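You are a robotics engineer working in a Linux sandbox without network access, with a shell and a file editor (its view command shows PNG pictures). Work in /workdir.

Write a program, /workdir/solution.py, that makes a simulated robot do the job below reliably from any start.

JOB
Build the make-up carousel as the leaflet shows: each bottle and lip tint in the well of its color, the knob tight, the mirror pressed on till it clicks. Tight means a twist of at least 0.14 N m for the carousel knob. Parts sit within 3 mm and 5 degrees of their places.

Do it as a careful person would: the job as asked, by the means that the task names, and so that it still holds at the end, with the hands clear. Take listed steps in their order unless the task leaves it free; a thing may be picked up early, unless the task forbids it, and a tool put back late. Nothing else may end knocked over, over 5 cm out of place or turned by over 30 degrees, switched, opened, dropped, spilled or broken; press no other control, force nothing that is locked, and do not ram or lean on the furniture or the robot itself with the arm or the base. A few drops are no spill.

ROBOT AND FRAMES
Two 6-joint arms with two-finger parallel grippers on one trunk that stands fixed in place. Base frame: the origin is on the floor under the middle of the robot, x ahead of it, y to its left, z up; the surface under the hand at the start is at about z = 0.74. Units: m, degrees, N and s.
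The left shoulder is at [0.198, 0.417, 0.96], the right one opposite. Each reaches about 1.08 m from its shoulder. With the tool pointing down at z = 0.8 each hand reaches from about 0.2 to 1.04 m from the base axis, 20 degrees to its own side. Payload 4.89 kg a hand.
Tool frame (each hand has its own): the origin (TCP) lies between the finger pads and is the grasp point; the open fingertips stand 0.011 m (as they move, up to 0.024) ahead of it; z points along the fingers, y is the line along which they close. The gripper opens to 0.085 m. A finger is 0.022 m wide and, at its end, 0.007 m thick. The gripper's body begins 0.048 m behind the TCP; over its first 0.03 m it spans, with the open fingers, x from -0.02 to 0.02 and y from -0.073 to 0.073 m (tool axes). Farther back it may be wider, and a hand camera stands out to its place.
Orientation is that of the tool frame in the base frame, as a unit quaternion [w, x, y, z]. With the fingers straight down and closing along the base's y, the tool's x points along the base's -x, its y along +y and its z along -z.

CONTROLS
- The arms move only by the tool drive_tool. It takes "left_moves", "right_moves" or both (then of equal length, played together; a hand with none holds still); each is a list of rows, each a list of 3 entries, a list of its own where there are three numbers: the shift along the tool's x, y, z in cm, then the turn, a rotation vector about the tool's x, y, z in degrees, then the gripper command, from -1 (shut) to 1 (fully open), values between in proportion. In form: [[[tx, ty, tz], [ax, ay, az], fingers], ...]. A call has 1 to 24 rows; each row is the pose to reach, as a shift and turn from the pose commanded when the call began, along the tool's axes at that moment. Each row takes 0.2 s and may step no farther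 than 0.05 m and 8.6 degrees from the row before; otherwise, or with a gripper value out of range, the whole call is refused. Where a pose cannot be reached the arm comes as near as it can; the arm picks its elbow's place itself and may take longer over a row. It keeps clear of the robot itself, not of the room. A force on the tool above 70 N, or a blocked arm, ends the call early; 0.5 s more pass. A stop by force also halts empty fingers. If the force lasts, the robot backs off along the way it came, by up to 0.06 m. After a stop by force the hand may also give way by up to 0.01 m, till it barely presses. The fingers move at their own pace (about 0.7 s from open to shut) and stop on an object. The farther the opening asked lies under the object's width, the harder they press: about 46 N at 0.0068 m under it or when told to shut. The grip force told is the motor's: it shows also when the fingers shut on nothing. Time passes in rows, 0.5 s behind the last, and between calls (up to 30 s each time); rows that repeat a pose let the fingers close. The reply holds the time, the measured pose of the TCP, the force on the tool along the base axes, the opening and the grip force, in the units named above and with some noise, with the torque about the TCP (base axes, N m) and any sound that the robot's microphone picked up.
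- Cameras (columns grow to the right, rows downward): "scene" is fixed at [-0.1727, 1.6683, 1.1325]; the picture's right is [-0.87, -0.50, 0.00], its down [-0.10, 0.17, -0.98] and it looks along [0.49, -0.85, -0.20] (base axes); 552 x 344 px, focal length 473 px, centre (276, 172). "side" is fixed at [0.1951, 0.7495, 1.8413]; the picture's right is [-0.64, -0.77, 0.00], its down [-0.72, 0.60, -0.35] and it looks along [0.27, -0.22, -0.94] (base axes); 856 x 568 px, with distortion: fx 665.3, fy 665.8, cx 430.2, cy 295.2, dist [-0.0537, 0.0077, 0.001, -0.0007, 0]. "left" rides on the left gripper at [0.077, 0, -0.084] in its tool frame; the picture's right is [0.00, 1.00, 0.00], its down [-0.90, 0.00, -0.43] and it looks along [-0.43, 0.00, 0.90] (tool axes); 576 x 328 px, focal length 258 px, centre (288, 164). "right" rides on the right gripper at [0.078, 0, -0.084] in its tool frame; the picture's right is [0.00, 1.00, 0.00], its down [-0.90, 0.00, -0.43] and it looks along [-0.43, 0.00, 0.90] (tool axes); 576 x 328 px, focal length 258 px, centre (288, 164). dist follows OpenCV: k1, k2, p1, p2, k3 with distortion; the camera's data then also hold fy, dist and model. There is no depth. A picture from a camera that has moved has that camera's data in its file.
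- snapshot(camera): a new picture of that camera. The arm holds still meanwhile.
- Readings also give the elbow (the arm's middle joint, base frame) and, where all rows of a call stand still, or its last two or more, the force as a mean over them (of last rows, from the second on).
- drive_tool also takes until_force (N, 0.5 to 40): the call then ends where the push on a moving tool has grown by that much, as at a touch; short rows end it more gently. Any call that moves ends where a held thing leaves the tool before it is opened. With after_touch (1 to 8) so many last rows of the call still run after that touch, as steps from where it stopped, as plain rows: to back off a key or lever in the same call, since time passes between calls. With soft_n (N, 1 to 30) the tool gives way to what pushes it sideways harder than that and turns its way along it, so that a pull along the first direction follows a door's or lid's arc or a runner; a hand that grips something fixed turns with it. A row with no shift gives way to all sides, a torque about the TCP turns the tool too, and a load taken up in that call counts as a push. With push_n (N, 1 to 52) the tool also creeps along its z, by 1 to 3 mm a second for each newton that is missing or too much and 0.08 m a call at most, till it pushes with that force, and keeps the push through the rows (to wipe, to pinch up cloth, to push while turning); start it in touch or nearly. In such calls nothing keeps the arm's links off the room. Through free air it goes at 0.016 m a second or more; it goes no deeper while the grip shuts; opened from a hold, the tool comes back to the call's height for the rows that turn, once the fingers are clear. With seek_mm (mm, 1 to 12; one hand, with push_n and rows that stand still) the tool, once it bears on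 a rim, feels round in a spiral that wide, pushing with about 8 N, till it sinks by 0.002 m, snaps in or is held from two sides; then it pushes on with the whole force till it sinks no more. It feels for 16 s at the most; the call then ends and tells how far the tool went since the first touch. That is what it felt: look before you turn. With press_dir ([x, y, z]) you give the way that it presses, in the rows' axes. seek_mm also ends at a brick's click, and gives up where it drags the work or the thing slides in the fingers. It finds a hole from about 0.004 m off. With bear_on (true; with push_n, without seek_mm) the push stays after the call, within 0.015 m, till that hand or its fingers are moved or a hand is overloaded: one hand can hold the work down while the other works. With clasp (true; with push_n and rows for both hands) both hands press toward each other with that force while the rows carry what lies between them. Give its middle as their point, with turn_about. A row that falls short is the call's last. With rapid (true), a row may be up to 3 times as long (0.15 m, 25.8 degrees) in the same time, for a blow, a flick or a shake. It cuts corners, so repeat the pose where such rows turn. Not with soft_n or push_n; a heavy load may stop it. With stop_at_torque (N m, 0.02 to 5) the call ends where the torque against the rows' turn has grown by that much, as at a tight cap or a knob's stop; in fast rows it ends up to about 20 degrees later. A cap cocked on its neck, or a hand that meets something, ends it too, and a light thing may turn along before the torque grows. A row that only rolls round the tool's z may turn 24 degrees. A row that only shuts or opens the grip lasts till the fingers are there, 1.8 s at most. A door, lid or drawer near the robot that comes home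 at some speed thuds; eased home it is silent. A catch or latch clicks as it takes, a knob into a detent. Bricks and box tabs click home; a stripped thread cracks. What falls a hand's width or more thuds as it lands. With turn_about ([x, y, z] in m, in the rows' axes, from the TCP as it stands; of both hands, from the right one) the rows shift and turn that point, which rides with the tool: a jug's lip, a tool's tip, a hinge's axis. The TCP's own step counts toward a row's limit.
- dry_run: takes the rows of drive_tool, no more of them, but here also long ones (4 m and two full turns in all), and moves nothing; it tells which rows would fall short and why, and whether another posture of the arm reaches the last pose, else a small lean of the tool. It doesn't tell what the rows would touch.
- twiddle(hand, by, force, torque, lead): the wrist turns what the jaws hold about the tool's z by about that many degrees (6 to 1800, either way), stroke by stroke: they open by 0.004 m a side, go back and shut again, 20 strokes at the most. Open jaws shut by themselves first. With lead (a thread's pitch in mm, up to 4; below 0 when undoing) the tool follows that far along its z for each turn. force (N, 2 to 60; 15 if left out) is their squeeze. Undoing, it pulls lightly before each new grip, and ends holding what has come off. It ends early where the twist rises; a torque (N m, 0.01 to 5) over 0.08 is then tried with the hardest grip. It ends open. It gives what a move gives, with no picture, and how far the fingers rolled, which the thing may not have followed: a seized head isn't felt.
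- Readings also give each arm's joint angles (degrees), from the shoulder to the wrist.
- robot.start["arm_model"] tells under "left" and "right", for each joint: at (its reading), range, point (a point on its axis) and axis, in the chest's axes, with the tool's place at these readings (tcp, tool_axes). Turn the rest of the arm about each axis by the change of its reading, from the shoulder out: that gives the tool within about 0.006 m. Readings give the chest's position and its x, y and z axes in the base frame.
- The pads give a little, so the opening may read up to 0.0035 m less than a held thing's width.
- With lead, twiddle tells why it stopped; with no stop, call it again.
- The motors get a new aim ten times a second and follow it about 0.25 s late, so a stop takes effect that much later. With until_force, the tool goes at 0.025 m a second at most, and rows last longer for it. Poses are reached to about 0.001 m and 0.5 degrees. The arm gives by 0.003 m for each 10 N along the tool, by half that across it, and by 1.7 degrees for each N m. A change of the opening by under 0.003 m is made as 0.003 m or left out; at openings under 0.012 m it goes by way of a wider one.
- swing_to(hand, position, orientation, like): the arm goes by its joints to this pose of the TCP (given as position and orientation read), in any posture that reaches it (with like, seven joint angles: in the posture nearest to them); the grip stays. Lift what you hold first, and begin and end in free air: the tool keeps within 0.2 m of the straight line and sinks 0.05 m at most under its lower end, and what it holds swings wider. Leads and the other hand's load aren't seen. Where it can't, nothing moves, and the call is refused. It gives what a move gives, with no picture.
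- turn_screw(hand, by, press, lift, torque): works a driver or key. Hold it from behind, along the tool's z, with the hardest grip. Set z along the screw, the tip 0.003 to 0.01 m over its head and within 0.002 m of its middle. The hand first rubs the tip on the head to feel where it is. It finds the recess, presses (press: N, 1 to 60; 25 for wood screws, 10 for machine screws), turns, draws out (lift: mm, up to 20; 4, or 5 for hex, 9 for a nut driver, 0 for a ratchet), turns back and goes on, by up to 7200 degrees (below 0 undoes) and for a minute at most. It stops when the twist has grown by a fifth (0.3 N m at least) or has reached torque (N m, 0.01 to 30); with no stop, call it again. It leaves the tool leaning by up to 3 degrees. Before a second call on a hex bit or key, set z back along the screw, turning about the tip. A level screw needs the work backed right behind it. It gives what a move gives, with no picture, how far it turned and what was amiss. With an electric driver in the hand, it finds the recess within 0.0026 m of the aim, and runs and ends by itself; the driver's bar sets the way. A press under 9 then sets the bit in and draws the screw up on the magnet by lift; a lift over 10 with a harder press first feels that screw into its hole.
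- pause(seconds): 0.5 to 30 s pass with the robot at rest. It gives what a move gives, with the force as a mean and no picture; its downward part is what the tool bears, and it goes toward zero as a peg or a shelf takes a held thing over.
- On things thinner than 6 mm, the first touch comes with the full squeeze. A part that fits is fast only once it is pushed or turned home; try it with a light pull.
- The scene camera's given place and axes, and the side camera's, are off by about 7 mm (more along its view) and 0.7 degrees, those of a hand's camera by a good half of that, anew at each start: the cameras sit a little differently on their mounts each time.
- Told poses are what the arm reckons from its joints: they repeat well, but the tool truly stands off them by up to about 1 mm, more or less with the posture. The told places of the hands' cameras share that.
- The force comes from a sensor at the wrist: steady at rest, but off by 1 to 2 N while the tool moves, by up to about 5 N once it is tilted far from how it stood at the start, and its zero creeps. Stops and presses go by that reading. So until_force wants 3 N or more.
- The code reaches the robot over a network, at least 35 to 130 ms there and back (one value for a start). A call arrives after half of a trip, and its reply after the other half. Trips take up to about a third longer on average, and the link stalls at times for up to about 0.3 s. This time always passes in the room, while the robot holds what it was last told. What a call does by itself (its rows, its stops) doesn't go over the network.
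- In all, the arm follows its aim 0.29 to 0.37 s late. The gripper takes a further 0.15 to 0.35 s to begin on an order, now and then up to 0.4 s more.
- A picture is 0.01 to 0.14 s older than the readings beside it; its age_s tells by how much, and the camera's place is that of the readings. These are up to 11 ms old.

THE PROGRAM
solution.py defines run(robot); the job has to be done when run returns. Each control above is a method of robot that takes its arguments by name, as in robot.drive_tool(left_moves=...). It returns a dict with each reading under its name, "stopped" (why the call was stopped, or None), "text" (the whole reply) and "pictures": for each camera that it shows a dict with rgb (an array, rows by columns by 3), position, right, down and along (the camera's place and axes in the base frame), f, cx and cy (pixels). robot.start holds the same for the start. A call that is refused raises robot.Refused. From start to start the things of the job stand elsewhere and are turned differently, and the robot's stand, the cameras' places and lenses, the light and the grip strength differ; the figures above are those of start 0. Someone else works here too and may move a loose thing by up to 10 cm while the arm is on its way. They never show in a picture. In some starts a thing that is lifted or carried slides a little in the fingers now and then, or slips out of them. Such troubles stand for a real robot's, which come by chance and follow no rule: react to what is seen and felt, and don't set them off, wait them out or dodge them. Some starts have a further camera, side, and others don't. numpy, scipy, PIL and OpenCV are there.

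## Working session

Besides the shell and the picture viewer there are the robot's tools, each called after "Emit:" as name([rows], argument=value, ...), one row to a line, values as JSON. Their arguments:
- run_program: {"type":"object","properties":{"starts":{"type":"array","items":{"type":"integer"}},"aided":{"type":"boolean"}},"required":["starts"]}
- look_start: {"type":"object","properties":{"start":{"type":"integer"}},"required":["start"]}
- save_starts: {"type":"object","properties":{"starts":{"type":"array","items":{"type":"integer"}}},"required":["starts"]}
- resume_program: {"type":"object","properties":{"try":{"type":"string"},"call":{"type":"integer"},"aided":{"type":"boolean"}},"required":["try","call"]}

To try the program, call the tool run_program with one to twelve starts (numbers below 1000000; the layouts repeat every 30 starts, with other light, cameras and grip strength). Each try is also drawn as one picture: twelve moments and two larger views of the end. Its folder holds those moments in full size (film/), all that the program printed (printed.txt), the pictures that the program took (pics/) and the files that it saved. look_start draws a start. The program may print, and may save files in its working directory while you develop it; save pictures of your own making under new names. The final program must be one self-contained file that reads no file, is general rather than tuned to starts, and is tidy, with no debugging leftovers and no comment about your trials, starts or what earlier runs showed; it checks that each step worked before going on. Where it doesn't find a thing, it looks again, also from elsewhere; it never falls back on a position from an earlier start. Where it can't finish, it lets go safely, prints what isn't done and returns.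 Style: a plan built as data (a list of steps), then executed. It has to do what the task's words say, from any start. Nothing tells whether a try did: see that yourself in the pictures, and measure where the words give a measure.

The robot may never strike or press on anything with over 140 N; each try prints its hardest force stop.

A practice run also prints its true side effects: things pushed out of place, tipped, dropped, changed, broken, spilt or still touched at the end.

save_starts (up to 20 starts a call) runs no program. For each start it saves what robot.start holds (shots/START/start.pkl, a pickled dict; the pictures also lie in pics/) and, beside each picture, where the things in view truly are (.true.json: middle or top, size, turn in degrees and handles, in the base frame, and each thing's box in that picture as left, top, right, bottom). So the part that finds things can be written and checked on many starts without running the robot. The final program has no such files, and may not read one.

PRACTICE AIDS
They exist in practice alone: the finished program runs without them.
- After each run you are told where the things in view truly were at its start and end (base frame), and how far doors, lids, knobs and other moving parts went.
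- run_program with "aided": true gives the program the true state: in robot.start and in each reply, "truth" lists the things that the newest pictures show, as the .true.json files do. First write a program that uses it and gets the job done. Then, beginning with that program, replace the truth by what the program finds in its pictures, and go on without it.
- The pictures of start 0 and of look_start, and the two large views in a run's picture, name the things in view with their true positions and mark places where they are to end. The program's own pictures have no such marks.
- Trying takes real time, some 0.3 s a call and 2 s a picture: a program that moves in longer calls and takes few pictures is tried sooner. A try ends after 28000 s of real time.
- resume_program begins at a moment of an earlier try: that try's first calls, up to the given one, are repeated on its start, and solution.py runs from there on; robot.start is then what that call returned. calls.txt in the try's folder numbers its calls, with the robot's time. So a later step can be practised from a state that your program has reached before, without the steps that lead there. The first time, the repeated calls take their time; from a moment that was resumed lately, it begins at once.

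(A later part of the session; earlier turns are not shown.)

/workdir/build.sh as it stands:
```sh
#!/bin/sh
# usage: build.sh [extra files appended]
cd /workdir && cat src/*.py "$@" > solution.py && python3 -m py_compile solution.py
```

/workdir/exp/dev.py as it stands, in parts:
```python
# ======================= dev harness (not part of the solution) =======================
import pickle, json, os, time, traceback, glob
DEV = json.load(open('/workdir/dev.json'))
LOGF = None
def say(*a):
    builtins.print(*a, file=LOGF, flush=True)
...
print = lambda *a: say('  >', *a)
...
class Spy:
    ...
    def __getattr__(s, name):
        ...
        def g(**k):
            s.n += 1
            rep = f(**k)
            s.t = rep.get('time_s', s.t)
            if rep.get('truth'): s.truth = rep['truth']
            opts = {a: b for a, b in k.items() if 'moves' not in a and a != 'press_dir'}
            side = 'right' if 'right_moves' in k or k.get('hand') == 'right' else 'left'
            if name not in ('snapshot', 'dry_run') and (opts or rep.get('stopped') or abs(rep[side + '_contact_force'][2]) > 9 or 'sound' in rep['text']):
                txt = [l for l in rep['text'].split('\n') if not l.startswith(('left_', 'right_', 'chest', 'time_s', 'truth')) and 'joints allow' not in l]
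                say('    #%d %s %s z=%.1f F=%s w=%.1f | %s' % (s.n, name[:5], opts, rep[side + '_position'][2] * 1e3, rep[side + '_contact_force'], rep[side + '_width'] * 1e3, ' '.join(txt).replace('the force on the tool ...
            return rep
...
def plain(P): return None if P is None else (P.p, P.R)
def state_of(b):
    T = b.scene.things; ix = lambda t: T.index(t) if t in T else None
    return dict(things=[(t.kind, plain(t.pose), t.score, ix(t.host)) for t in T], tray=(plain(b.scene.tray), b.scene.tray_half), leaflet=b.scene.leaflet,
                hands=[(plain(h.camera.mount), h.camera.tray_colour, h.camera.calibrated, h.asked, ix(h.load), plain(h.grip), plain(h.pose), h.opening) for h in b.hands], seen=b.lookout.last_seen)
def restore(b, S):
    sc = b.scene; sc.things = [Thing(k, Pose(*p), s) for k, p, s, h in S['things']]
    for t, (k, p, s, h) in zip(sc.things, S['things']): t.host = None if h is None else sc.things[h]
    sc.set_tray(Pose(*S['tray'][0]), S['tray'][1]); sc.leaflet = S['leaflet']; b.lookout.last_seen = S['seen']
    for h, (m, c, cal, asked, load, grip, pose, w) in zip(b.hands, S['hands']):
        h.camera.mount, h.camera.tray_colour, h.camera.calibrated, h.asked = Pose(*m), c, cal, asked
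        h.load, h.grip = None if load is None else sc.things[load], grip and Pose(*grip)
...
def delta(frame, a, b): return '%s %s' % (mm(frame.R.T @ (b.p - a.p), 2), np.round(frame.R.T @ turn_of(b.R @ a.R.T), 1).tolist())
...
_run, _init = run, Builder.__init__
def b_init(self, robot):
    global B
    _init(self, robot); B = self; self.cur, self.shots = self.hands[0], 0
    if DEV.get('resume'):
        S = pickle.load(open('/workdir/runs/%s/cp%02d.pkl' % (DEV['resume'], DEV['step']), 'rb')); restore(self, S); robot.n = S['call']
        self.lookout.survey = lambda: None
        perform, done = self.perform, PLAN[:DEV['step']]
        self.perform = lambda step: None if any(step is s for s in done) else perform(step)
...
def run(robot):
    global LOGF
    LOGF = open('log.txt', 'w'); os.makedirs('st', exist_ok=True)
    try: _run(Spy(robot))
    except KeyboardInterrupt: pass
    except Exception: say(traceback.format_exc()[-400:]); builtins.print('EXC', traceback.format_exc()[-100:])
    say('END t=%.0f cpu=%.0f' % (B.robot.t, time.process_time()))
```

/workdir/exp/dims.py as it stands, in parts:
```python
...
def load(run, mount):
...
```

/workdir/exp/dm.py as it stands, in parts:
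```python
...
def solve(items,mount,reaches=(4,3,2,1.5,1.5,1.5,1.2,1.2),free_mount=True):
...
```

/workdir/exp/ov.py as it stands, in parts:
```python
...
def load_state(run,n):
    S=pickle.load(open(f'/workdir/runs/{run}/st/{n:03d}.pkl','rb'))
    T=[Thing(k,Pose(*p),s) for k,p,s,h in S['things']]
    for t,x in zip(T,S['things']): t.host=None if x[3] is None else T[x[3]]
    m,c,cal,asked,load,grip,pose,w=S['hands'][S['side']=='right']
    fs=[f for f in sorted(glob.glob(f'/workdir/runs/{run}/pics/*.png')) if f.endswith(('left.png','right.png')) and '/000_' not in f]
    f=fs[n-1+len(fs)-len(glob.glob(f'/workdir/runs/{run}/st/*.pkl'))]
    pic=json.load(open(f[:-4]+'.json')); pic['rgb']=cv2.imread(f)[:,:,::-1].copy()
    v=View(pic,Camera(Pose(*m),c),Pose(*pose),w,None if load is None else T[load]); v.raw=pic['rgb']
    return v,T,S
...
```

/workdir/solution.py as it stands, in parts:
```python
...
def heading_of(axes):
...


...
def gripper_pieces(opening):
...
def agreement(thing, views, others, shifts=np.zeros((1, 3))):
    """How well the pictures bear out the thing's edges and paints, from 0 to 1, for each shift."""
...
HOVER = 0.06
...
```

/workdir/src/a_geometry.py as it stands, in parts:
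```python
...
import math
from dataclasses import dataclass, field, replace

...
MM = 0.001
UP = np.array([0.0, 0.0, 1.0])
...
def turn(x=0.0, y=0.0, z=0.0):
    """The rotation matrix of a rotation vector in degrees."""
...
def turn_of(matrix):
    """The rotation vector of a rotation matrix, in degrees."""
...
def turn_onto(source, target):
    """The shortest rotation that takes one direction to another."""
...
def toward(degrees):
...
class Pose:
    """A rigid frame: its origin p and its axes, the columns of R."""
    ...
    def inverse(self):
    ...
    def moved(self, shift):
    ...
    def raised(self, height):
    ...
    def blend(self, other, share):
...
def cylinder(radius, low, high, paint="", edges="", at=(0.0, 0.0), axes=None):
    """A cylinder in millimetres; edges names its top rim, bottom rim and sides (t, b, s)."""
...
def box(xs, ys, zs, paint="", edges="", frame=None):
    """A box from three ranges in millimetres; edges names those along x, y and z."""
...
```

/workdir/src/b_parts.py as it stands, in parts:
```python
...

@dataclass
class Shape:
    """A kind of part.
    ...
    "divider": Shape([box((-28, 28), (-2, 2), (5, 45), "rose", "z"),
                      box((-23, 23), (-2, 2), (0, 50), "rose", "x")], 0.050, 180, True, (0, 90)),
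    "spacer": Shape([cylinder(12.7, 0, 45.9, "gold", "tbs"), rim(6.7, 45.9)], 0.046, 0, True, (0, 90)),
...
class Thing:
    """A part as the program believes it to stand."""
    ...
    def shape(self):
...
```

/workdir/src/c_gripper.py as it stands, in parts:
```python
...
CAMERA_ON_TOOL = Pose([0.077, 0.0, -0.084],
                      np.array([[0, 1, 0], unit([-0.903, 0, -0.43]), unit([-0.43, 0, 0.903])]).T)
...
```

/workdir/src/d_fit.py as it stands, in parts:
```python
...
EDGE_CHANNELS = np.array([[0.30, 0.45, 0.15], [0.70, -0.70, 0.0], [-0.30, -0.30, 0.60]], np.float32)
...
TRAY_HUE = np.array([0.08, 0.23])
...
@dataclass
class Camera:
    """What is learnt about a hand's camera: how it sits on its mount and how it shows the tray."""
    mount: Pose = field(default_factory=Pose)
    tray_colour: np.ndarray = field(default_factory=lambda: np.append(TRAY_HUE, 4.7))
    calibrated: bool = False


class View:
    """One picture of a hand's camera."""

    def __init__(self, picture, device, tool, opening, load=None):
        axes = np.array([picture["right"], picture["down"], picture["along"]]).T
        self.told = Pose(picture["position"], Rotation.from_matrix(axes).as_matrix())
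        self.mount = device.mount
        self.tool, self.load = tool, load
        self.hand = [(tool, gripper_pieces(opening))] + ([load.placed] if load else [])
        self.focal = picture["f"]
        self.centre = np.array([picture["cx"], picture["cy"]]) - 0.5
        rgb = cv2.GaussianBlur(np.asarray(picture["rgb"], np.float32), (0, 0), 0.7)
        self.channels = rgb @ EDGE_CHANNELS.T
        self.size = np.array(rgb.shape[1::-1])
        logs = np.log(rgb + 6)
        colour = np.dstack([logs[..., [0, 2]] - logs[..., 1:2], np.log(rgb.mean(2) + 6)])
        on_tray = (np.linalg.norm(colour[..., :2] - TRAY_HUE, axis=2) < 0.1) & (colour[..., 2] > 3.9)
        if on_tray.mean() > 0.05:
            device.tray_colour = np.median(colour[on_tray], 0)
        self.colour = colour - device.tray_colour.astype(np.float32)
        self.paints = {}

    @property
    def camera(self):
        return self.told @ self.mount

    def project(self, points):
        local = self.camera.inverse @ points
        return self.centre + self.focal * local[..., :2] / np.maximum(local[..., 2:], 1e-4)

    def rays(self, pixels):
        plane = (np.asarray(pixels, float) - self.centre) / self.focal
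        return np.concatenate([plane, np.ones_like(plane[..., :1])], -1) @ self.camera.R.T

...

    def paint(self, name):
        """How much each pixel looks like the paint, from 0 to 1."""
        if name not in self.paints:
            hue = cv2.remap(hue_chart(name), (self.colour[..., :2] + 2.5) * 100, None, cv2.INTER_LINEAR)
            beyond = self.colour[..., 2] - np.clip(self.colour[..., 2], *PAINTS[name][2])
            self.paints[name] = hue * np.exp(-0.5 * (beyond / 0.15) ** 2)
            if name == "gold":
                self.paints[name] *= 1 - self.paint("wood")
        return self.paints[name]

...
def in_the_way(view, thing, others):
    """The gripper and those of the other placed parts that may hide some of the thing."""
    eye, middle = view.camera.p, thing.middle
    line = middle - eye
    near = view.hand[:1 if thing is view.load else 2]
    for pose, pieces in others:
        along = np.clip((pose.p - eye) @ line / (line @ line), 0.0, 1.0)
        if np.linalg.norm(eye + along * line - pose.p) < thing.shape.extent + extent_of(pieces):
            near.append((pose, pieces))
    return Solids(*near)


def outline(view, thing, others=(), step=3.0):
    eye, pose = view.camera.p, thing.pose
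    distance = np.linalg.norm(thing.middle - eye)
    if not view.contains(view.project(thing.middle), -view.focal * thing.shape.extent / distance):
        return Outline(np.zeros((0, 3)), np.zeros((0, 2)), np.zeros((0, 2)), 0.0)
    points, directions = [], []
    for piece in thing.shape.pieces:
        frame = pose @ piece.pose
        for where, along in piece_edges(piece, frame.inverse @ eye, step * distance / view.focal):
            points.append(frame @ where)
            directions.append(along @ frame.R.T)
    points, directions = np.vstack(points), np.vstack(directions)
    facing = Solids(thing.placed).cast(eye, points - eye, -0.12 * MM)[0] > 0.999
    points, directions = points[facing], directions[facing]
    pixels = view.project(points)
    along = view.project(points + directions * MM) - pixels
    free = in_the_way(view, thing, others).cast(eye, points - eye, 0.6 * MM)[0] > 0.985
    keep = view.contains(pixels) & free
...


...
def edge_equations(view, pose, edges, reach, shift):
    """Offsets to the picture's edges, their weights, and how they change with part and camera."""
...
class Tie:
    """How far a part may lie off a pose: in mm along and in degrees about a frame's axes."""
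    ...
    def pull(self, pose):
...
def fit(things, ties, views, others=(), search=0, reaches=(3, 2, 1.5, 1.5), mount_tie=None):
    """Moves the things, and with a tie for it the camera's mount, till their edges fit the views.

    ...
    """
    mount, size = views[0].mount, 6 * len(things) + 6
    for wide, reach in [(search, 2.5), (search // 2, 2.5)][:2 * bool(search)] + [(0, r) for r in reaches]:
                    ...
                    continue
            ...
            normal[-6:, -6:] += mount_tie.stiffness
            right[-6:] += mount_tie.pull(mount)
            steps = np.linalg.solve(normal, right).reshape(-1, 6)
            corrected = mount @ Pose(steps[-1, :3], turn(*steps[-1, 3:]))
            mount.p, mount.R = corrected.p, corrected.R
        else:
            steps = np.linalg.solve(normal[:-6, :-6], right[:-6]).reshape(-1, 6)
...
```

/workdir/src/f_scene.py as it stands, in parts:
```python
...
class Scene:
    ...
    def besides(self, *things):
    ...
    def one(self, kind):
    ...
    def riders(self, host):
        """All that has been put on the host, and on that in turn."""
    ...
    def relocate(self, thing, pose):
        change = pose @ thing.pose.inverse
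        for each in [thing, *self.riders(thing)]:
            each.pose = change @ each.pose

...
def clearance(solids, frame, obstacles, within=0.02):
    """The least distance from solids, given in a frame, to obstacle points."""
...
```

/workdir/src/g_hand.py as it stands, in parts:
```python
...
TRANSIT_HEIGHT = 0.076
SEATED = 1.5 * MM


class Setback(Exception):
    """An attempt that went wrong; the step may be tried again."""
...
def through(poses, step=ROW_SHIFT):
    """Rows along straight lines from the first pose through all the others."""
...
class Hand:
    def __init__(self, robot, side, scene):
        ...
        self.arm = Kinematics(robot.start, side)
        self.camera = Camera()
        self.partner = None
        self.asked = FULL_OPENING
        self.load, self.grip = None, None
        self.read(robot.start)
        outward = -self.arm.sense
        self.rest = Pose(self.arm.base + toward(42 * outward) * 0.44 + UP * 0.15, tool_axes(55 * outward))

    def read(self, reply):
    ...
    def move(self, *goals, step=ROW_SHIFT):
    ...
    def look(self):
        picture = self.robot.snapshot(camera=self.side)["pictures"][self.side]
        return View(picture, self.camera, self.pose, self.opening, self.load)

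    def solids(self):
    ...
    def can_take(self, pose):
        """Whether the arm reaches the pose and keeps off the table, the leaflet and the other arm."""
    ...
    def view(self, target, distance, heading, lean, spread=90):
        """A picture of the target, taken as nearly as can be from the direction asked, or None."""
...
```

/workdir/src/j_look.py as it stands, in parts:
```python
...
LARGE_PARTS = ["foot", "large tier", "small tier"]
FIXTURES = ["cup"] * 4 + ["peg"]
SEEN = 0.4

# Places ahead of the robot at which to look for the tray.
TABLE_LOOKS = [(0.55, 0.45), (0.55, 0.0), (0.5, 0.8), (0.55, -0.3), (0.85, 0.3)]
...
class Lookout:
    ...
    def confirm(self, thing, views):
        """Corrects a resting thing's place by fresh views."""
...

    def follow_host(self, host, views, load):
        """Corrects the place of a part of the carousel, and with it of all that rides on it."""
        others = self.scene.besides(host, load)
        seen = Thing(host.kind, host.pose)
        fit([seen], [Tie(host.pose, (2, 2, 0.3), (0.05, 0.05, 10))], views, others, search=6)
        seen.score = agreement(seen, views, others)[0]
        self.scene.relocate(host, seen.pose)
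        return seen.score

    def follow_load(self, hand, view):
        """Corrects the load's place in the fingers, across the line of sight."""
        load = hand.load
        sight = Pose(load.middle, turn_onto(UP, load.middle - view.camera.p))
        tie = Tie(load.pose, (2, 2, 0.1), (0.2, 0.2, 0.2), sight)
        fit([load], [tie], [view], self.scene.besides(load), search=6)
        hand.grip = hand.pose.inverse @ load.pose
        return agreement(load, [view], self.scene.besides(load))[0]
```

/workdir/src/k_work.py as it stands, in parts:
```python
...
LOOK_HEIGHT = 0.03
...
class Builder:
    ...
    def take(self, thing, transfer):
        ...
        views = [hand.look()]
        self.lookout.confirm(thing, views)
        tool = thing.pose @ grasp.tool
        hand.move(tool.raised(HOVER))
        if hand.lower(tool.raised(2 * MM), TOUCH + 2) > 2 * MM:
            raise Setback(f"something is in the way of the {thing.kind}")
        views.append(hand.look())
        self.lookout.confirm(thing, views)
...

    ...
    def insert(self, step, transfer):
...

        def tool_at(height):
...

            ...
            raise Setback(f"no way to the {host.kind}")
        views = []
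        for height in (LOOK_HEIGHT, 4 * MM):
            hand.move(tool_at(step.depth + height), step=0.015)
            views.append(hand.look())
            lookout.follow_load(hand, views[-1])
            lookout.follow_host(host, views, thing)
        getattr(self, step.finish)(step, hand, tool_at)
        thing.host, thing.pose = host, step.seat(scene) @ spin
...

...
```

View /workdir/pics/a.png

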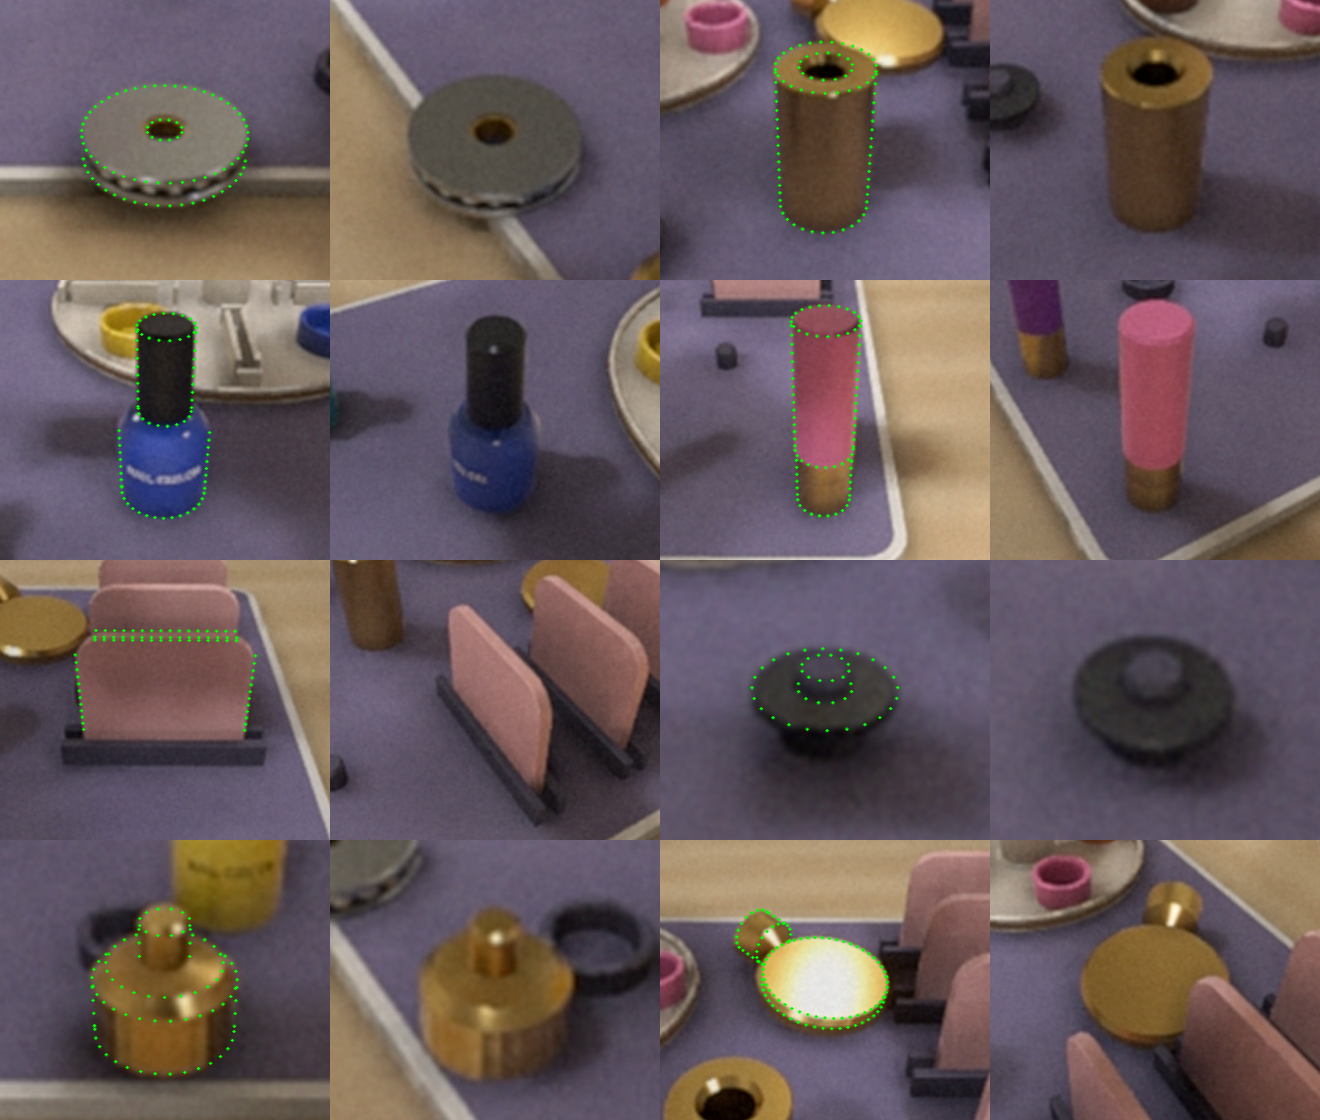

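```bash
cd /workdir && python - <<'E'
p='src/d_fit.py'; s=open(p).read()
s=s.replace("    points, directions = [], []\n","    points, directions = [np.zeros((0, 3))], [np.zeros((0, 3))]\n")
open(p,'w').write(s)
E
cd exp && export OMP_NUM_THREADS=1 OPENBLAS_NUM_THREADS=1 && rm /workdir/pics/a.png; python ov.py 018 "[32,33,34,35,36,30]" 2 1.25
```

```text
(no output)
```

View /workdir/pics/a.png

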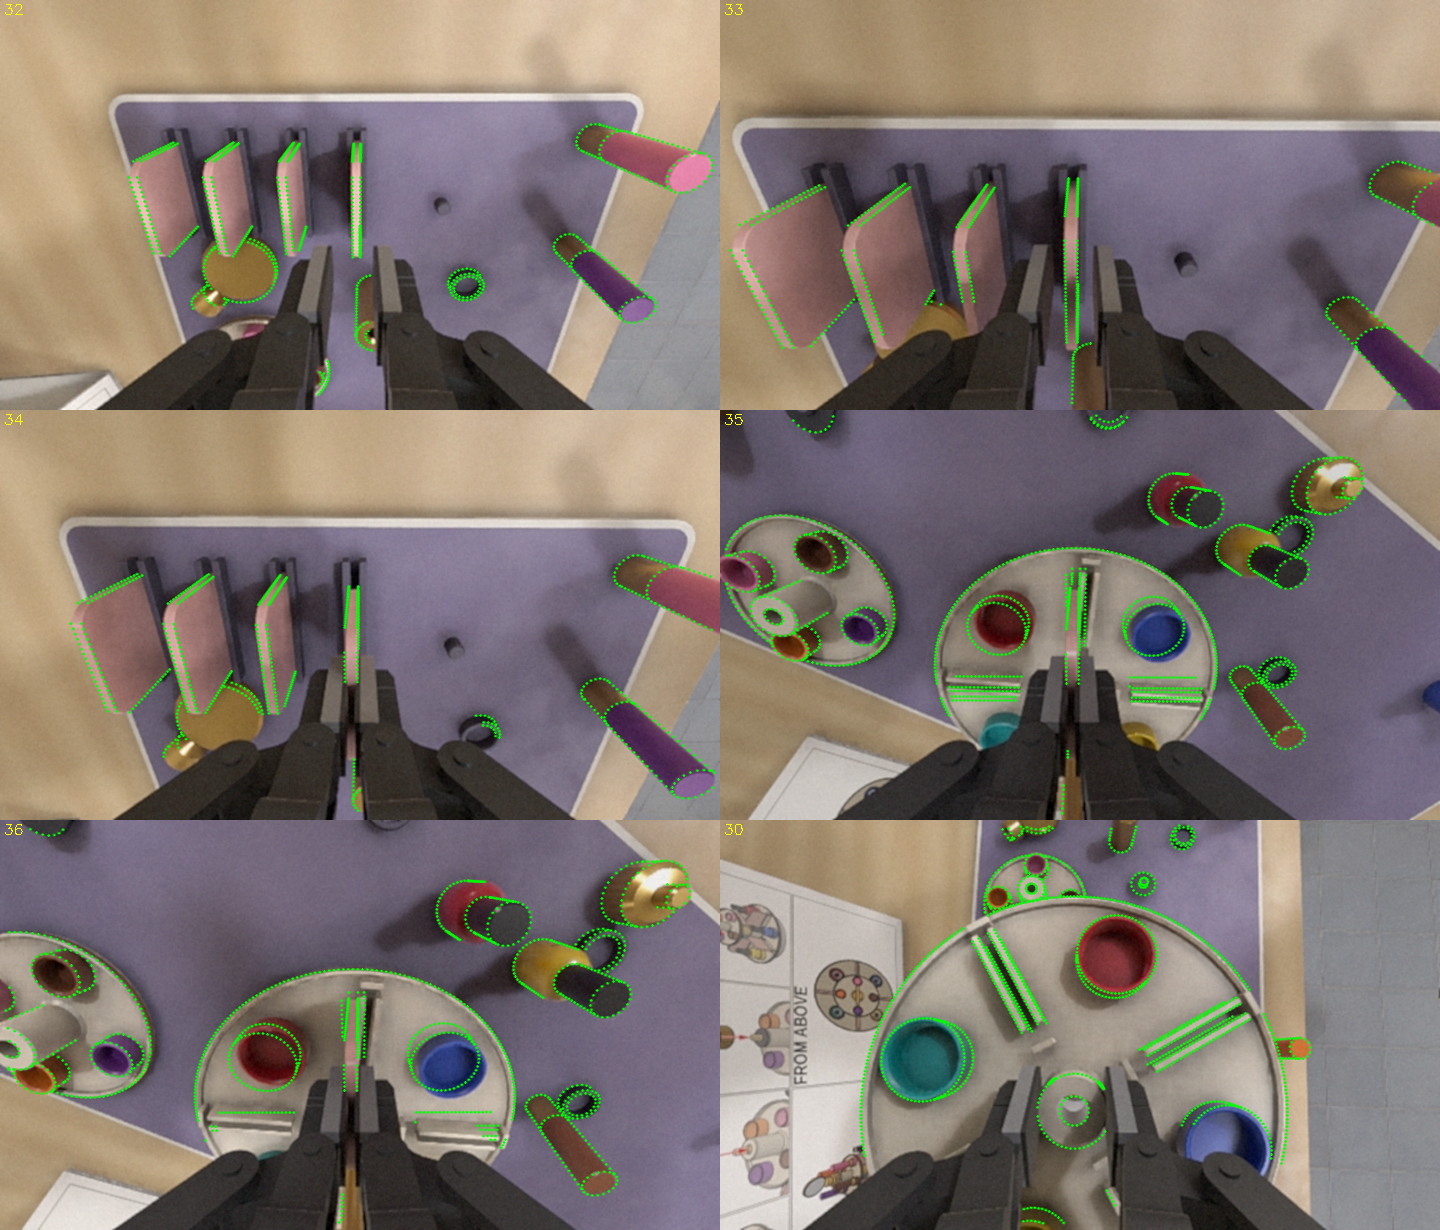

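```bash
cd /workdir/exp && export OMP_NUM_THREADS=1 OPENBLAS_NUM_THREADS=1 && cat > q.py <<'E'
from ov import *
for n in range(19,37):
    v,T,S=load_state('018_start1',n); r=v.tool.inverse@v.told
    print(n,(r.p*1000).round(2),turn_of(CAMERA_ON_TOOL.R.T@r.R).round(2), v.load.kind if v.load else '')
print(S['hands'][0][0][0]*1000,turn_of(S['hands'][0][0][1]))
E
python q.py; f=$(ls /workdir/runs/018_start1/pics/*left.json | tail -1); cat $f | tr -d ' \n' | cut -c1-500
```

```text
19 [ 77.1    0.68 -84.35] [-0.09 -0.02  0.11] 
20 [ 76.75   0.5  -84.46] [ 0.09 -0.    0.  ] 
21 [ 77.19   0.28 -84.73] [ 0.   -0.07 -0.  ] 
22 [ 77.1    0.41 -84.3 ] [-0.02 -0.08  0.07] 
23 [ 77.18   0.86 -84.52] [ 0.03 -0.03 -0.03] 
24 [ 77.07   0.54 -84.58] [-0.01 -0.02  0.05] bearing
25 [ 77.05   0.19 -84.46] [-0.04  0.06  0.03] bearing
26 [ 7.706e+01  5.000e-02 -8.422e+01] [-0.02  0.07  0.02] bearing
27 [ 76.98   0.53 -84.31] [-0.09  0.04  0.09] 
28 [ 77.14   0.21 -84.24] [-0.05  0.12 -0.03] 
29 [ 77.05   0.61 -84.32] [-0.02  0.04  0.07] large tier
30 [ 76.83   0.17 -84.25] [-0.    0.11 -0.02] large tier
31 [ 76.87   0.44 -84.53] [ 0.03 -0.05 -0.02] large tier
32 [ 77.17   0.37 -84.36] [-0.1   0.06  0.01] 
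33 [ 77.37   0.53 -84.56] [-0.08  0.03  0.  ] 
34 [ 77.16   0.31 -84.26] [-0.06  0.02 -0.03] divider
35 [ 77.07   0.25 -84.41] [ 0.1  -0.03  0.07] divider
36 [ 76.93   0.44 -84.51] [-0.01 -0.02 -0.05] divider
[2.57269774 0.06604577 3.90033718] [ 0.43386024 -0.07084718 -0.14210656]
{"position":[0.6429,0.1922,0.9357],"right":[0.2437,0.9698,0.0035],"down":[0.8746,-0.2213,0.4315],"along":[0.4193,-0.1021,-0.9021],"f":257.5,"cx":288.0,"cy":164.0,"age_s":0.02}
```

```bash
cd /workdir/exp && export OMP_NUM_THREADS=1 OPENBLAS_NUM_THREADS=1 && cat > q.py <<'E'
from ov import *
W=[load_state('018_start1',n)[0] for n in range(3,24)]; T=load_state('018_start1',23)[1]
rel=[v.tool.inverse@v.told for v in W]; mean=Pose(np.mean([r.p for r in rel],0),Rotation.from_matrix([r.R for r in rel]).mean().as_matrix())
told=[v.told for v in W]
for share in (0,0.5,1):
    m=Pose(W[-1].mount.p,W[-1].mount.R)
    for v,t in zip(W,told): v.told=t.blend(v.tool@mean,share); v.mount=m
    big=[Thing(t.kind,t.pose) for t in T if t.kind in LARGE_PARTS+['blue bottle','pink tint','red bottle','divider']]
    fit(big,[Tie(t.pose,(8,8,1),(.1,.1,8)) for t in big],W,mount_tie=Tie(Pose(),[4]*3,[.5]*3))
    out=[]
    for v in W:
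        H=np.eye(2)*1e-3; g=np.zeros(2)
        for t in big:
            e=outline(v,t,[o.placed for o in T if o.pose is not t.pose and o.kind!=t.kind])
            if len(e.points)<10: continue
            o,w,_,_=edge_equations(v,t.pose,e,1.5,np.zeros(2)); H+=e.normals.T@(e.normals*w[:,None]); g+=e.normals.T@(w*o)
        out.append(np.linalg.solve(H,g))
    print(share,np.std(out,0).round(3),(m.p*1e3).round(2))
E
python q.py
```

```text
0 [0.067 0.05 ] [2.61 0.08 3.93]
0.5 [0.062 0.051] [2.53 0.08 3.95]
1 [0.065 0.071] [2.43 0.06 3.97]
```

```bash
cd /workdir && python - <<'E'
def sub(p,*pairs):
    s=open(p).read()
    for a,b in pairs:
        assert a in s,(p,a[:60])
        s=s.replace(a,b)
    open(p,'w').write(s)
s=open('src/d_fit.py').read()
a=s.index("@dataclass\nclass Camera:"); b=s.index("    def paint(self, name):")
s=s[:a]+'''class Camera:
    """A hand's camera: its lens, and as they are learnt, its place on the tool and the tray's colour in it."""

    def __init__(self, picture, tool):
        axes = np.array([picture["right"], picture["down"], picture["along"]]).T
        self.given = tool.inverse @ Pose(picture["position"], Rotation.from_matrix(axes).as_matrix())
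        self.error = Pose()
        self.focal = picture["f"]
        self.centre = np.array([picture["cx"], picture["cy"]]) - 0.5
        self.size = np.array(np.shape(picture["rgb"])[1::-1])
        self.tray_colour = np.append(TRAY_HUE, 4.7)
        self.calibrated = False


class Sight:
    """What a hand's camera has before it, with the tool in some pose."""

    def __init__(self, device, tool, opening, load=None, grip=None):
        self.device, self.tool, self.load = device, tool, load
        self.focal, self.centre, self.size = device.focal, device.centre, device.size
        self.hand = [(tool, gripper_pieces(opening))] + ([(tool @ grip, load.shape.pieces)] if load else [])

    @property
    def camera(self):
        return self.tool @ self.device.given @ self.device.error

    def project(self, points):
        local = self.camera.inverse @ points
        return self.centre + self.focal * local[..., :2] / np.maximum(local[..., 2:], 1e-4)

    def rays(self, pixels):
        plane = (np.asarray(pixels, float) - self.centre) / self.focal
        return np.concatenate([plane, np.ones_like(plane[..., :1])], -1) @ self.camera.R.T

    def contains(self, pixels, border=4):
        return ((pixels > border) & (pixels < self.size - 1 - border)).all(-1)


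class View(Sight):
    """A sight with its picture."""

    def __init__(self, rgb, *sight):
        super().__init__(*sight)
        rgb = cv2.GaussianBlur(np.asarray(rgb, np.float32), (0, 0), 0.7)
        self.channels = rgb @ EDGE_CHANNELS.T
        logs = np.log(rgb + 6)
        colour = np.dstack([logs[..., [0, 2]] - logs[..., 1:2], np.log(rgb.mean(2) + 6)])
        on_tray = (np.linalg.norm(colour[..., :2] - TRAY_HUE, axis=2) < 0.1) & (colour[..., 2] > 3.9)
        if on_tray.mean() > 0.05:
            self.device.tray_colour = np.median(colour[on_tray], 0)
        self.colour = colour - self.device.tray_colour.astype(np.float32)
        self.paints = {}

'''+s[b:]
open('src/d_fit.py','w').write(s)
sub('src/d_fit.py',("mount, size = views[0].mount, 6","device, size = views[0].device, 6"),("mount_tie.pull(mount)","mount_tie.pull(device.error)"),
 ('''            corrected = mount @ Pose(steps[-1, :3], turn(*steps[-1, 3:]))
            mount.p, mount.R = corrected.p, corrected.R
''','''            device.error = device.error @ Pose(steps[-1, :3], turn(*steps[-1, 3:]))
'''))
sub('src/a_geometry.py',("dataclass, field, replace","dataclass, replace"))
sub('src/b_parts.py',('''box((-23, 23), (-2, 2), (0, 50), "rose", "x")], 0.050''','''box((-23, 23), (-2, 2), (0, 50), "rose", "x"),
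                      *[cylinder(5, -2, 2, "", "s", (x, 0, z), turn(x=90)) for x in (-23, 23) for z in (5, 45)]],
                     0.050'''))
sub('src/g_hand.py',('''        self.camera = Camera()
''',''),('''        self.read(robot.start)
''','''        self.read(robot.start)
        self.camera = Camera(robot.start["pictures"][side], self.pose)
'''),('''        return View(picture, self.camera, self.pose, self.opening, self.load)
''','''        return View(picture["rgb"], self.camera, self.pose, self.opening, self.load, self.grip)

    def look_from_both_sides(self, subject):
        """Pictures of a thing from the left and the right of where the hand is, as far as there is room."""
        home, solids, views = self.pose, self.solids(), []
        obstacles = self.scene.obstacles([self.load], home.p)
        around = [other.placed for other in self.scene.besides(subject, self.load)]
        needed, way_back = min(0.008, clearance(solids, home, obstacles) - MM), []
        for side in (-90, 90):
            for shift, rise in SIDE_STEPS:
                way = [home.raised(rise), home.raised(rise).moved(toward(heading_of(home.R) + side) * shift)]
                sight = Sight(self.camera, way[1], self.opening, self.load, self.grip)
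                if (self.can_take(way[1]) and outline(sight, subject, around, 6.0).share > 0.25
                        and all(clearance(solids, pose, obstacles) >= needed for pose in through(way, 0.01))):
                    self.move(*way_back, *way)
                    views.append(self.look())
                    way_back = way[:1]
                    break
        if way_back:
            self.move(*way_back, home)
        return views
'''),('''SEATED = 1.5 * MM
''','''SEATED = 1.5 * MM
# Steps aside for a second look: how far, and how much higher.
SIDE_STEPS = [(0.04, 0.0), (0.04, 0.025), (0.025, 0.0), (0.05, 0.05), (0.09, 0.025), (0.14, 0.025)]
'''))
sub('src/f_scene.py',('''        change = pose @ thing.pose.inverse
''','''        """Moves a part of the carousel with its riders; the rest of the carousel stays in line with it."""
        foot, shift = self.one("foot"), (pose.p - thing.pose.p) * [1, 1, 0]
        for each in [foot, *self.riders(foot)]:
            each.pose = each.pose.moved(shift)
        change = pose @ thing.pose.inverse
'''))
s=open('src/j_look.py').read()
a=s.index("    def follow_host(")
s=s[:a]+'''    def follow_host(self, host, views, load):
        """Corrects the place of a part of the carousel, and with it that of the others."""
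        others = self.scene.besides(host, load)
        trials = [Thing(host.kind, host.pose @ Pose(R=turn(z=yaw))) for yaw in SPINS[:None if host.shape.symmetry else 1]]
        for seen in trials:
            seen.score = agreement(seen, views[:2], others)[0]
        seen = max(trials, key=by_score)
        upright = Pose(seen.pose.p, turn_onto(seen.pose.axis, UP) @ seen.pose.R)
        fit([seen], [Tie(upright, (2, 2, 0.5), (0.05, 0.05, 10))], views, others, search=6)
        seen.score = agreement(seen, views, others)[0]
        if seen.score > SEEN:
            self.scene.relocate(host, seen.pose)
        return seen.score

    def follow_load(self, hand, view):
        """Corrects the load's place in the fingers: as they have centred it, or as it has slid."""
        load, others = hand.load, self.scene.besides(hand.load)
        pads = Pose(hand.pose.p, turn(z=heading_of(hand.pose.R)))
        firm, slid = Thing(load.kind, load.pose), Thing(load.kind, load.pose)
        fit([firm], [Tie(load.pose, (0.1, 1, 0.3), (0.1, 0.1, 1), pads)], [view], others, search=3)
        fit([slid], [Tie(load.pose, (1, 1, 5), (1, 5, 2), pads)], [view], others, search=12)
        firm.score, slid.score = (agreement(each, [view], others)[0] for each in (firm, slid))
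        print("firm %.2f slid %.2f" % (firm.score, slid.score), delta(pads, firm.pose, slid.pose))
        seen = slid if slid.score > firm.score + 0.06 else firm
        hand.grip, load.pose = hand.pose.inverse @ seen.pose, seen.pose
        return seen.score
'''
s=s.replace("SEEN = 0.4\n","SEEN = 0.4\nSPINS = [0, *range(-16, 0, 2), *range(2, 17, 2)]\n")
open('src/j_look.py','w').write(s)
sub('src/k_work.py',('''        self.lookout.confirm(thing, views)
        tool = thing.pose @ grasp.tool
        hand.move(tool.raised(HOVER))
''','''        self.lookout.confirm(thing, views)
        views += hand.look_from_both_sides(thing)
        self.lookout.confirm(thing, views)
        tool = thing.pose @ grasp.tool
        hand.move(tool.raised(HOVER))
'''),('''        views = []
        for height in (LOOK_HEIGHT, 4 * MM):
            hand.move(tool_at(step.depth + height), step=0.015)
            views.append(hand.look())
            lookout.follow_load(hand, views[-1])
            lookout.follow_host(host, views, thing)
''','''        tiers = [rider for rider in scene.riders(scene.one("foot")) if rider.kind in LARGE_PARTS]
        marks = [host] if host in tiers else tiers[-1:] + [host]
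        views = hand.look_from_both_sides(marks[0])
        for height in (LOOK_HEIGHT, 4 * MM):
            hand.move(tool_at(step.depth + height), step=0.015)
            views.append(hand.look())
            lookout.follow_load(hand, views[-1])
            for mark in marks:
                lookout.follow_host(mark, views, thing)
'''))
sub('exp/dev.py',("hands=[(plain(h.camera.mount),","hands=[((plain(h.camera.given), plain(h.camera.error)),"),
 ("h.camera.mount, h.camera.tray_colour, h.camera.calibrated, h.asked = Pose(*m), c, cal, asked","h.camera.given, h.camera.error, h.camera.tray_colour, h.camera.calibrated, h.asked = Pose(*m[0]), Pose(*m[1]), c, cal, asked"),
 ("    _init(self, robot); B = self;","    if DEV.get('resume'): robot.start = dict(robot.start, pictures=pickle.load(open('/workdir/runs/%s/start.pkl' % DEV['resume'], 'rb')))\n    pickle.dump(robot.start['pictures'], open('start.pkl', 'wb'))\n    _init(self, robot); B = self;"),
 ("t=%.0f cpu=%.0f' % (B.robot.t, time.process_time()))","t=%.0f cpu=%.0f wall=%.0f' % (B.robot.t, time.process_time(), time.time() - T0))"),("LOGF = None\n","LOGF = None; T0 = time.time()\n"),
 ("say(traceback.format_exc()[-400:])","say(traceback.format_exc()[-400:] if not isinstance(sys.exception(), Setback) else '')"),("traceback, glob","traceback, glob, sys"),("format_exc()[-100:]","format_exc()[-60:]"))
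sub('exp/ov.py',("v=View(pic,Camera(Pose(*m),c),Pose(*pose),w,None if load is None else T[load])","cam=Camera(pic,Pose(*pose)); cam.given,cam.error,cam.tray_colour=Pose(*m[0]),Pose(*m[1]),c\n    v=View(pic['rgb'],cam,Pose(*pose),w,None if load is None else T[load],grip and Pose(*grip))"))
E
./build.sh exp/dev.py && python -c "import ast;ast.parse(open('solution.py').read())"; echo '{"until":9,"text":120}' > dev.json
```

```text
(no output)
```

Emit:
run_program(starts=[1], aided=true)

```text
start 1: the program ran to its end; ended at 280 s after 192 calls; force stops 0; side effects: mc divider0 is still touched; picture: runs/019_start1/film.png
truly, at the start (base frame, m): carousel foot middle [0.774, 0.16, 0.829], turned -135.0 degrees; turntable bearing middle [0.735, 0.388, 0.752], turned -163.0 degrees; large carousel tier middle [0.95, 0.315, 0.765], turned -135.0 degrees; carousel divider middle [0.509, -0.064, 0.773], turned -135.0 degrees; carousel divider middle [0.535, -0.089, 0.773], turned -135.0 degrees; carousel divider middle [0.56, -0.115, 0.773], turned -135.0 degrees; carousel divider middle [0.585, -0.14, 0.773], turned -135.0 degrees; red nail lacquer middle [0.675, 0.244, 0.779], turned 154.0 degrees; teal nail lacquer middle [0.887, 0.516, 0.779], turned 167.0 degrees; yellow nail lacquer middle [0.716, 0.283, 0.779], turned -133.0 degrees; blue nail lacquer middle [0.876, 0.439, 0.779], turned -135.0 degrees; carousel spacer middle [0.561, 0.006, 0.771], turned -160.0 degrees; small carousel tier middle [0.682, -0.003, 0.767], turned -135.0 degrees; pink lip tint middle [0.387, 0.017, 0.781], turned 138.0 degrees; orange lip tint middle [0.615, 0.273, 0.781], turned 146.0 degrees; purple lip tint middle [0.438, 0.074, 0.781], turned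 -111.0 degrees
truly, at the end (base frame, m): carousel foot middle [0.774, 0.16, 0.829], turned -135.0 degrees; turntable bearing middle [0.774, 0.16, 0.772], turned -131.0 degrees; large carousel tier middle [0.773, 0.16, 0.794], turned 161.0 degrees; carousel divider middle [0.724, 0.177, 0.815], turned 161.0 degrees; carousel divider middle [0.535, -0.089, 0.773], turned -135.0 degrees; carousel divider middle [0.56, -0.115, 0.773], turned -135.0 degrees; carousel divider middle [0.586, -0.14, 0.773], turned -135.0 degrees; red nail lacquer middle [0.675, 0.244, 0.779], turned 154.0 degrees; teal nail lacquer middle [0.887, 0.516, 0.779], turned 167.0 degrees; yellow nail lacquer middle [0.716, 0.283, 0.779], turned -133.0 degrees; blue nail lacquer middle [0.876, 0.439, 0.779], turned -135.0 degrees; carousel spacer middle [0.561, 0.006, 0.771], turned -160.0 degrees; small carousel tier middle [0.682, -0.003, 0.767], turned -135.0 degrees; pink lip tint middle [0.388, 0.017, 0.781], turned 138.0 degrees; orange lip tint middle [0.615, 0.273, 0.781], turned 146.0 degrees; purple lip tint middle [0.438, 0.074, 0.781], turned -111.0 degrees
EXC  not go in")
<run_path>.Setback: the divider does not go in
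```

```bash
cd /workdir && ./lg
```

```text
CP 0 call 58 t=89 cpu=48 pic=18 bearing
seen bearing 0.81 [0.01,-0.23,0.02] [0,0,0] t0
take #68 bearing left c38 lean 38 world 38/38 tip [-6.0,3.0,8.0] gap 6
seen bearing 0.78 [0.26,-0.01,-0.19] [0,0,0] t0
seen bearing 0.73 [-0.12,0.01,0.04] [0,0,0] t0
#78 uf7.0 z=774.5 F=[1.7,1.5,-0.6] w=59.2 | 
seen bearing 0.71 [0.01,0.03,-0.05] [0,0,0] t0
> firm 0.00 slid 0.00 [0.44,-0.09,0.06] [-0.2,-0.7,0]
load 0 [0.08,0.11,0.11] [0,0,0] w48.0
> firm 0.00 slid 0.00 [0.66,0.08,-0.11] [-0.1,-0.6,0]
load 0 [0.01,-0.05,0.03] [0,0,0] w48.0
host foot 0.86 [-0.44,0.1,-0.21] [0,0.1,0]
> firm 0.00 slid 0.00 [0.26,0.02,0.1] [0,-0.5,0]
load 0 [0.06,-0.02,0.07] [0,0,0] w48.0
host foot 0.86 [0.06,0.05,-0.16] [0,0,0]
#96 uf3.5 z=928.9 F=[1.6,1.3,-1.4] w=48.0 | 
#97 uf5.0 z=919.3 F=[1.7,1.5,0] w=48.0 | r 4: TOUCH
#98 uf3.5 z=919.4 F=[2.1,1.3,0.3] w=48.0 | r 4: TOUCH
#99 { z=880.5 F=[0.4,1.4,18.5] w=48.0 | 
#100 { z=830.1 F=[1.8,2.3,19.2] w=48.0 | 
#101 { z=792.8 F=[1.4,3.0,19.0] w=48.0 | 
#102 { z=791.4 F=[0.7,3.4,23.8] w=48.0 | 
#103 { z=791.3 F=[2.5,4.8,27.5] w=48.0 | 
#104 uf6.0 z=791.3 F=[1.9,2.3,1.7] w=48.0 | r 4: TOUCH
> bearing left -1.7
CP 1 call 107 t=158 cpu=56 pic=30 large tier
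take #107 large tier left c16 lean -30 world 30/30 tip [4.0,6.0,22.0] gap 6
seen large tier 0.89 [-0.23,-0.35,0.44] [-0.1,0,-0.2] t0
seen large tier 0.86 [0.16,-0.06,0.03] [0,0,0] t0
#117 uf7.0 z=791.3 F=[-0.5,0.2,1.2] w=37.6 | 
seen large tier 0.85 [0.12,0.05,-0.08] [0,0,0] t0
> firm 0.00 slid 0.00 [0.02,0.09,0.03] [-0.2,0,0.1]
load 0 [-0.01,0.01,-0.09] [-0.1,0,0.5] w24.9
> firm 0.00 slid 0.00 [-0.08,0.13,-0.03] [-0.2,-0.1,0.1]
load 0 [-0.01,-0.33,0.16] [-0.1,0,0.2] w24.0
host foot 0 [0,0,0] [0,0,0]
> firm 0.00 slid 0.00 [-0.09,-0.04,0.02] [0,-0.1,-0.1]
load 0 [0.01,0,0.05] [-0.1,0,0.1] w24.0
host foot 0 [0,0,0] [0,0,0]
#130 uf3.5 z=946.0 F=[-1.4,-0.9,-0.6] w=24.0 | 
#131 uf5.0 z=839.0 F=[-1.6,-0.8,-0.6] w=24.0 | 
#132 uf5.0 z=823.5 F=[-1.3,-0.9,-0.6] w=24.0 | 
#133 uf3.5 z=819.8 F=[-1.2,-1.2,1.5] w=24.0 | r 7: TOUCH
> large tier left -0.1
CP 2 call 136 t=204 cpu=63 pic=37 divider
take #136 divider left c2 lean -0 world 0/0 tip [0,0,31.0] gap 6
seen divider 0.75 [0.84,0.15,-0.03] [0,0,0.2] t0
seen divider 0.81 [-0.67,-0.26,-0.18] [0,0,-0.4] t0
#146 uf7.0 z=804.5 F=[0.1,0.6,0.1] w=15.6 | 
seen divider 0.80 [-0.05,-0.04,-0.13] [0,0,0] t0
> firm 0.00 slid 0.69 [-2.56,0.33,-1.15] [0.4,2.4,0.1]
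load 0.69 [2.56,0.38,1.16] [-0.4,2.4,0.1] w4.0
> firm 0.00 slid 0.68 [-0.17,-0.27,1.54] [-0.3,0.2,-0.4]
load 0.68 [0.11,-0.19,-1.55] [0.4,0.2,0.1] w4.0
host large tier 0.86 [0.33,0.05,-0.03] [0.2,0,5.9]
> firm 0.00 slid 0.71 [-2.07,-0.11,1.67] [-0.1,1.9,-0.4]
load 0.71 [2.0,-0.17,-1.78] [0.1,1.9,0.3] w4.0
host large tier 0.87 [-0.02,0.03,0.06] [0,0,0]
#164 uf3.5 z=844.8 F=[0.2,0.8,0.9] w=4.0 | r 7: TOUCH
#166 uf3.5 z=844.8 F=[0.4,0.7,1.1] w=4.0 | r 8: TOUCH
#168 uf3.5 z=844.7 F=[0.2,0.2,0.5] w=4.0 | r 7: TOUCH
#170 uf3.5 z=844.9 F=[0.1,0.6,0.7] w=4.0 | r 8: TOUCH
#172 uf3.5 z=845.0 F=[-0.3,0.4,0.8] w=4.0 | r 8: TOUCH
#174 uf3.5 z=845.2 F=[0.2,0.1,0.5] w=4.0 | r 7: TOUCH
#176 uf3.5 z=845.2 F=[0.3,0.7,0.4] w=4.0 | r 7: TOUCH
#178 uf3.5 z=845.1 F=[0.3,-0.1,0.7] w=4.0 | r 7: TOUCH
#180 uf3.5 z=844.5 F=[0.6,0.3,0.6] w=4.0 | r 7: TOUCH
#182 uf3.5 z=844.9 F=[0.3,0.2,0.4] w=4.0 | r 8: TOUCH
#184 uf3.5 z=845.0 F=[0.4,0.8,0.2] w=4.0 | r 7: TOUCH
#186 uf3.5 z=845.2 F=[0.4,0.3,0.2] w=4.0 | r 7: TOUCH
#188 uf3.5 z=845.0 F=[0.1,0.1,0.8] w=4.0 | r 6: TOUCH
#190 uf3.5 z=845.1 F=[0.1,0.8,1.1] w=4.0 | r 7: TOUCH
#192 uf3.5 z=845.1 F=[0,0.7,0.9] w=4.0 | r 7: TOUCH
! perform the divider does not go in

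END t=280 cpu=66 wall=456
```

```bash
cd /workdir && cat > exp/sub.py <<'E'
def sub(p,*pairs):
    s=open(p).read()
    for a,b in pairs:
        assert a in s,(p,a[:70])
        s=s.replace(a,b)
    open(p,'w').write(s)
E
python - <<'E'
import sys; sys.path.insert(0,'exp')
from sub import sub
sub('src/d_fit.py',("view.hand[:1 if thing is view.load else 2]","view.hand[:1 if view.load and view.load.kind == thing.kind else 2]"))
sub('exp/dev.py',("            rep = f(**k)\n","            t0 = time.time(); rep = f(**k); WALL[name] = WALL.get(name, 0) + time.time() - t0\n"),("LOGF = None;","WALL = {}; LOGF = None;"),
("time.time() - T0))","time.time() - T0), {k: round(v) for k, v in WALL.items()})"))
E
echo '{"until":9,"text":120,"resume":"019_start1","step":2}' > dev.json; ./build.sh exp/dev.py
```

```text
(no output)
```

Emit:
resume_program(try="019_start1", call=136, aided=true)

```text
start 1: the program ran to its end; ended at 309 s after 88 calls; force stops 0; side effects: mc divider1 is still touched; picture: runs/020_start1/film.png
truly, at the start (base frame, m): carousel foot middle [0.774, 0.16, 0.829], turned -135.0 degrees; turntable bearing middle [0.735, 0.388, 0.752], turned -163.0 degrees; large carousel tier middle [0.95, 0.315, 0.765], turned -135.0 degrees; carousel divider middle [0.509, -0.064, 0.773], turned -135.0 degrees; carousel divider middle [0.535, -0.089, 0.773], turned -135.0 degrees; carousel divider middle [0.56, -0.115, 0.773], turned -135.0 degrees; carousel divider middle [0.585, -0.14, 0.773], turned -135.0 degrees; red nail lacquer middle [0.675, 0.244, 0.779], turned 154.0 degrees; teal nail lacquer middle [0.887, 0.516, 0.779], turned 167.0 degrees; yellow nail lacquer middle [0.716, 0.283, 0.779], turned -133.0 degrees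; blue nail lacquer middle [0.876, 0.439, 0.779], turned -135.0 degrees; carousel spacer middle [0.561, 0.006, 0.771], turned -160.0 degrees; small carousel tier middle [0.682, -0.003, 0.767], turned -135.0 degrees; pink lip tint middle [0.387, 0.017, 0.781], turned 138.0 degrees; orange lip tint middle [0.615, 0.273, 0.781], turned 146.0 degrees; purple lip tint middle [0.438, 0.074, 0.781], turned -111.0 degrees
truly, at the end (base frame, m): carousel foot middle [0.774, 0.16, 0.829], turned -135.0 degrees; turntable bearing middle [0.774, 0.16, 0.773], turned -131.0 degrees; large carousel tier middle [0.773, 0.16, 0.794], turned 160.0 degrees; carousel divider middle [0.72, 0.18, 0.807], turned 160.0 degrees; carousel divider middle [0.757, 0.111, 0.814], turned -109.0 degrees; carousel divider middle [0.56, -0.114, 0.773], turned -135.0 degrees; carousel divider middle [0.586, -0.14, 0.773], turned -135.0 degrees; red nail lacquer middle [0.675, 0.244, 0.779], turned 154.0 degrees; teal nail lacquer middle [0.887, 0.516, 0.779], turned 167.0 degrees; yellow nail lacquer middle [0.716, 0.283, 0.779], turned -133.0 degrees; blue nail lacquer middle [0.876, 0.439, 0.779], turned -135.0 degrees; carousel spacer middle [0.562, 0.006, 0.771], turned -160.0 degrees; small carousel tier middle [0.682, -0.003, 0.767], turned -135.0 degrees; pink lip tint middle [0.388, 0.017, 0.781], turned 138.0 degrees; orange lip tint middle [0.615, 0.273, 0.781], turned 146.0 degrees; purple lip tint middle [0.438, 0.074, 0.781], turned -110.0 degrees
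EXC  not go in")
<run_path>.Setback: the divider does not go in
```

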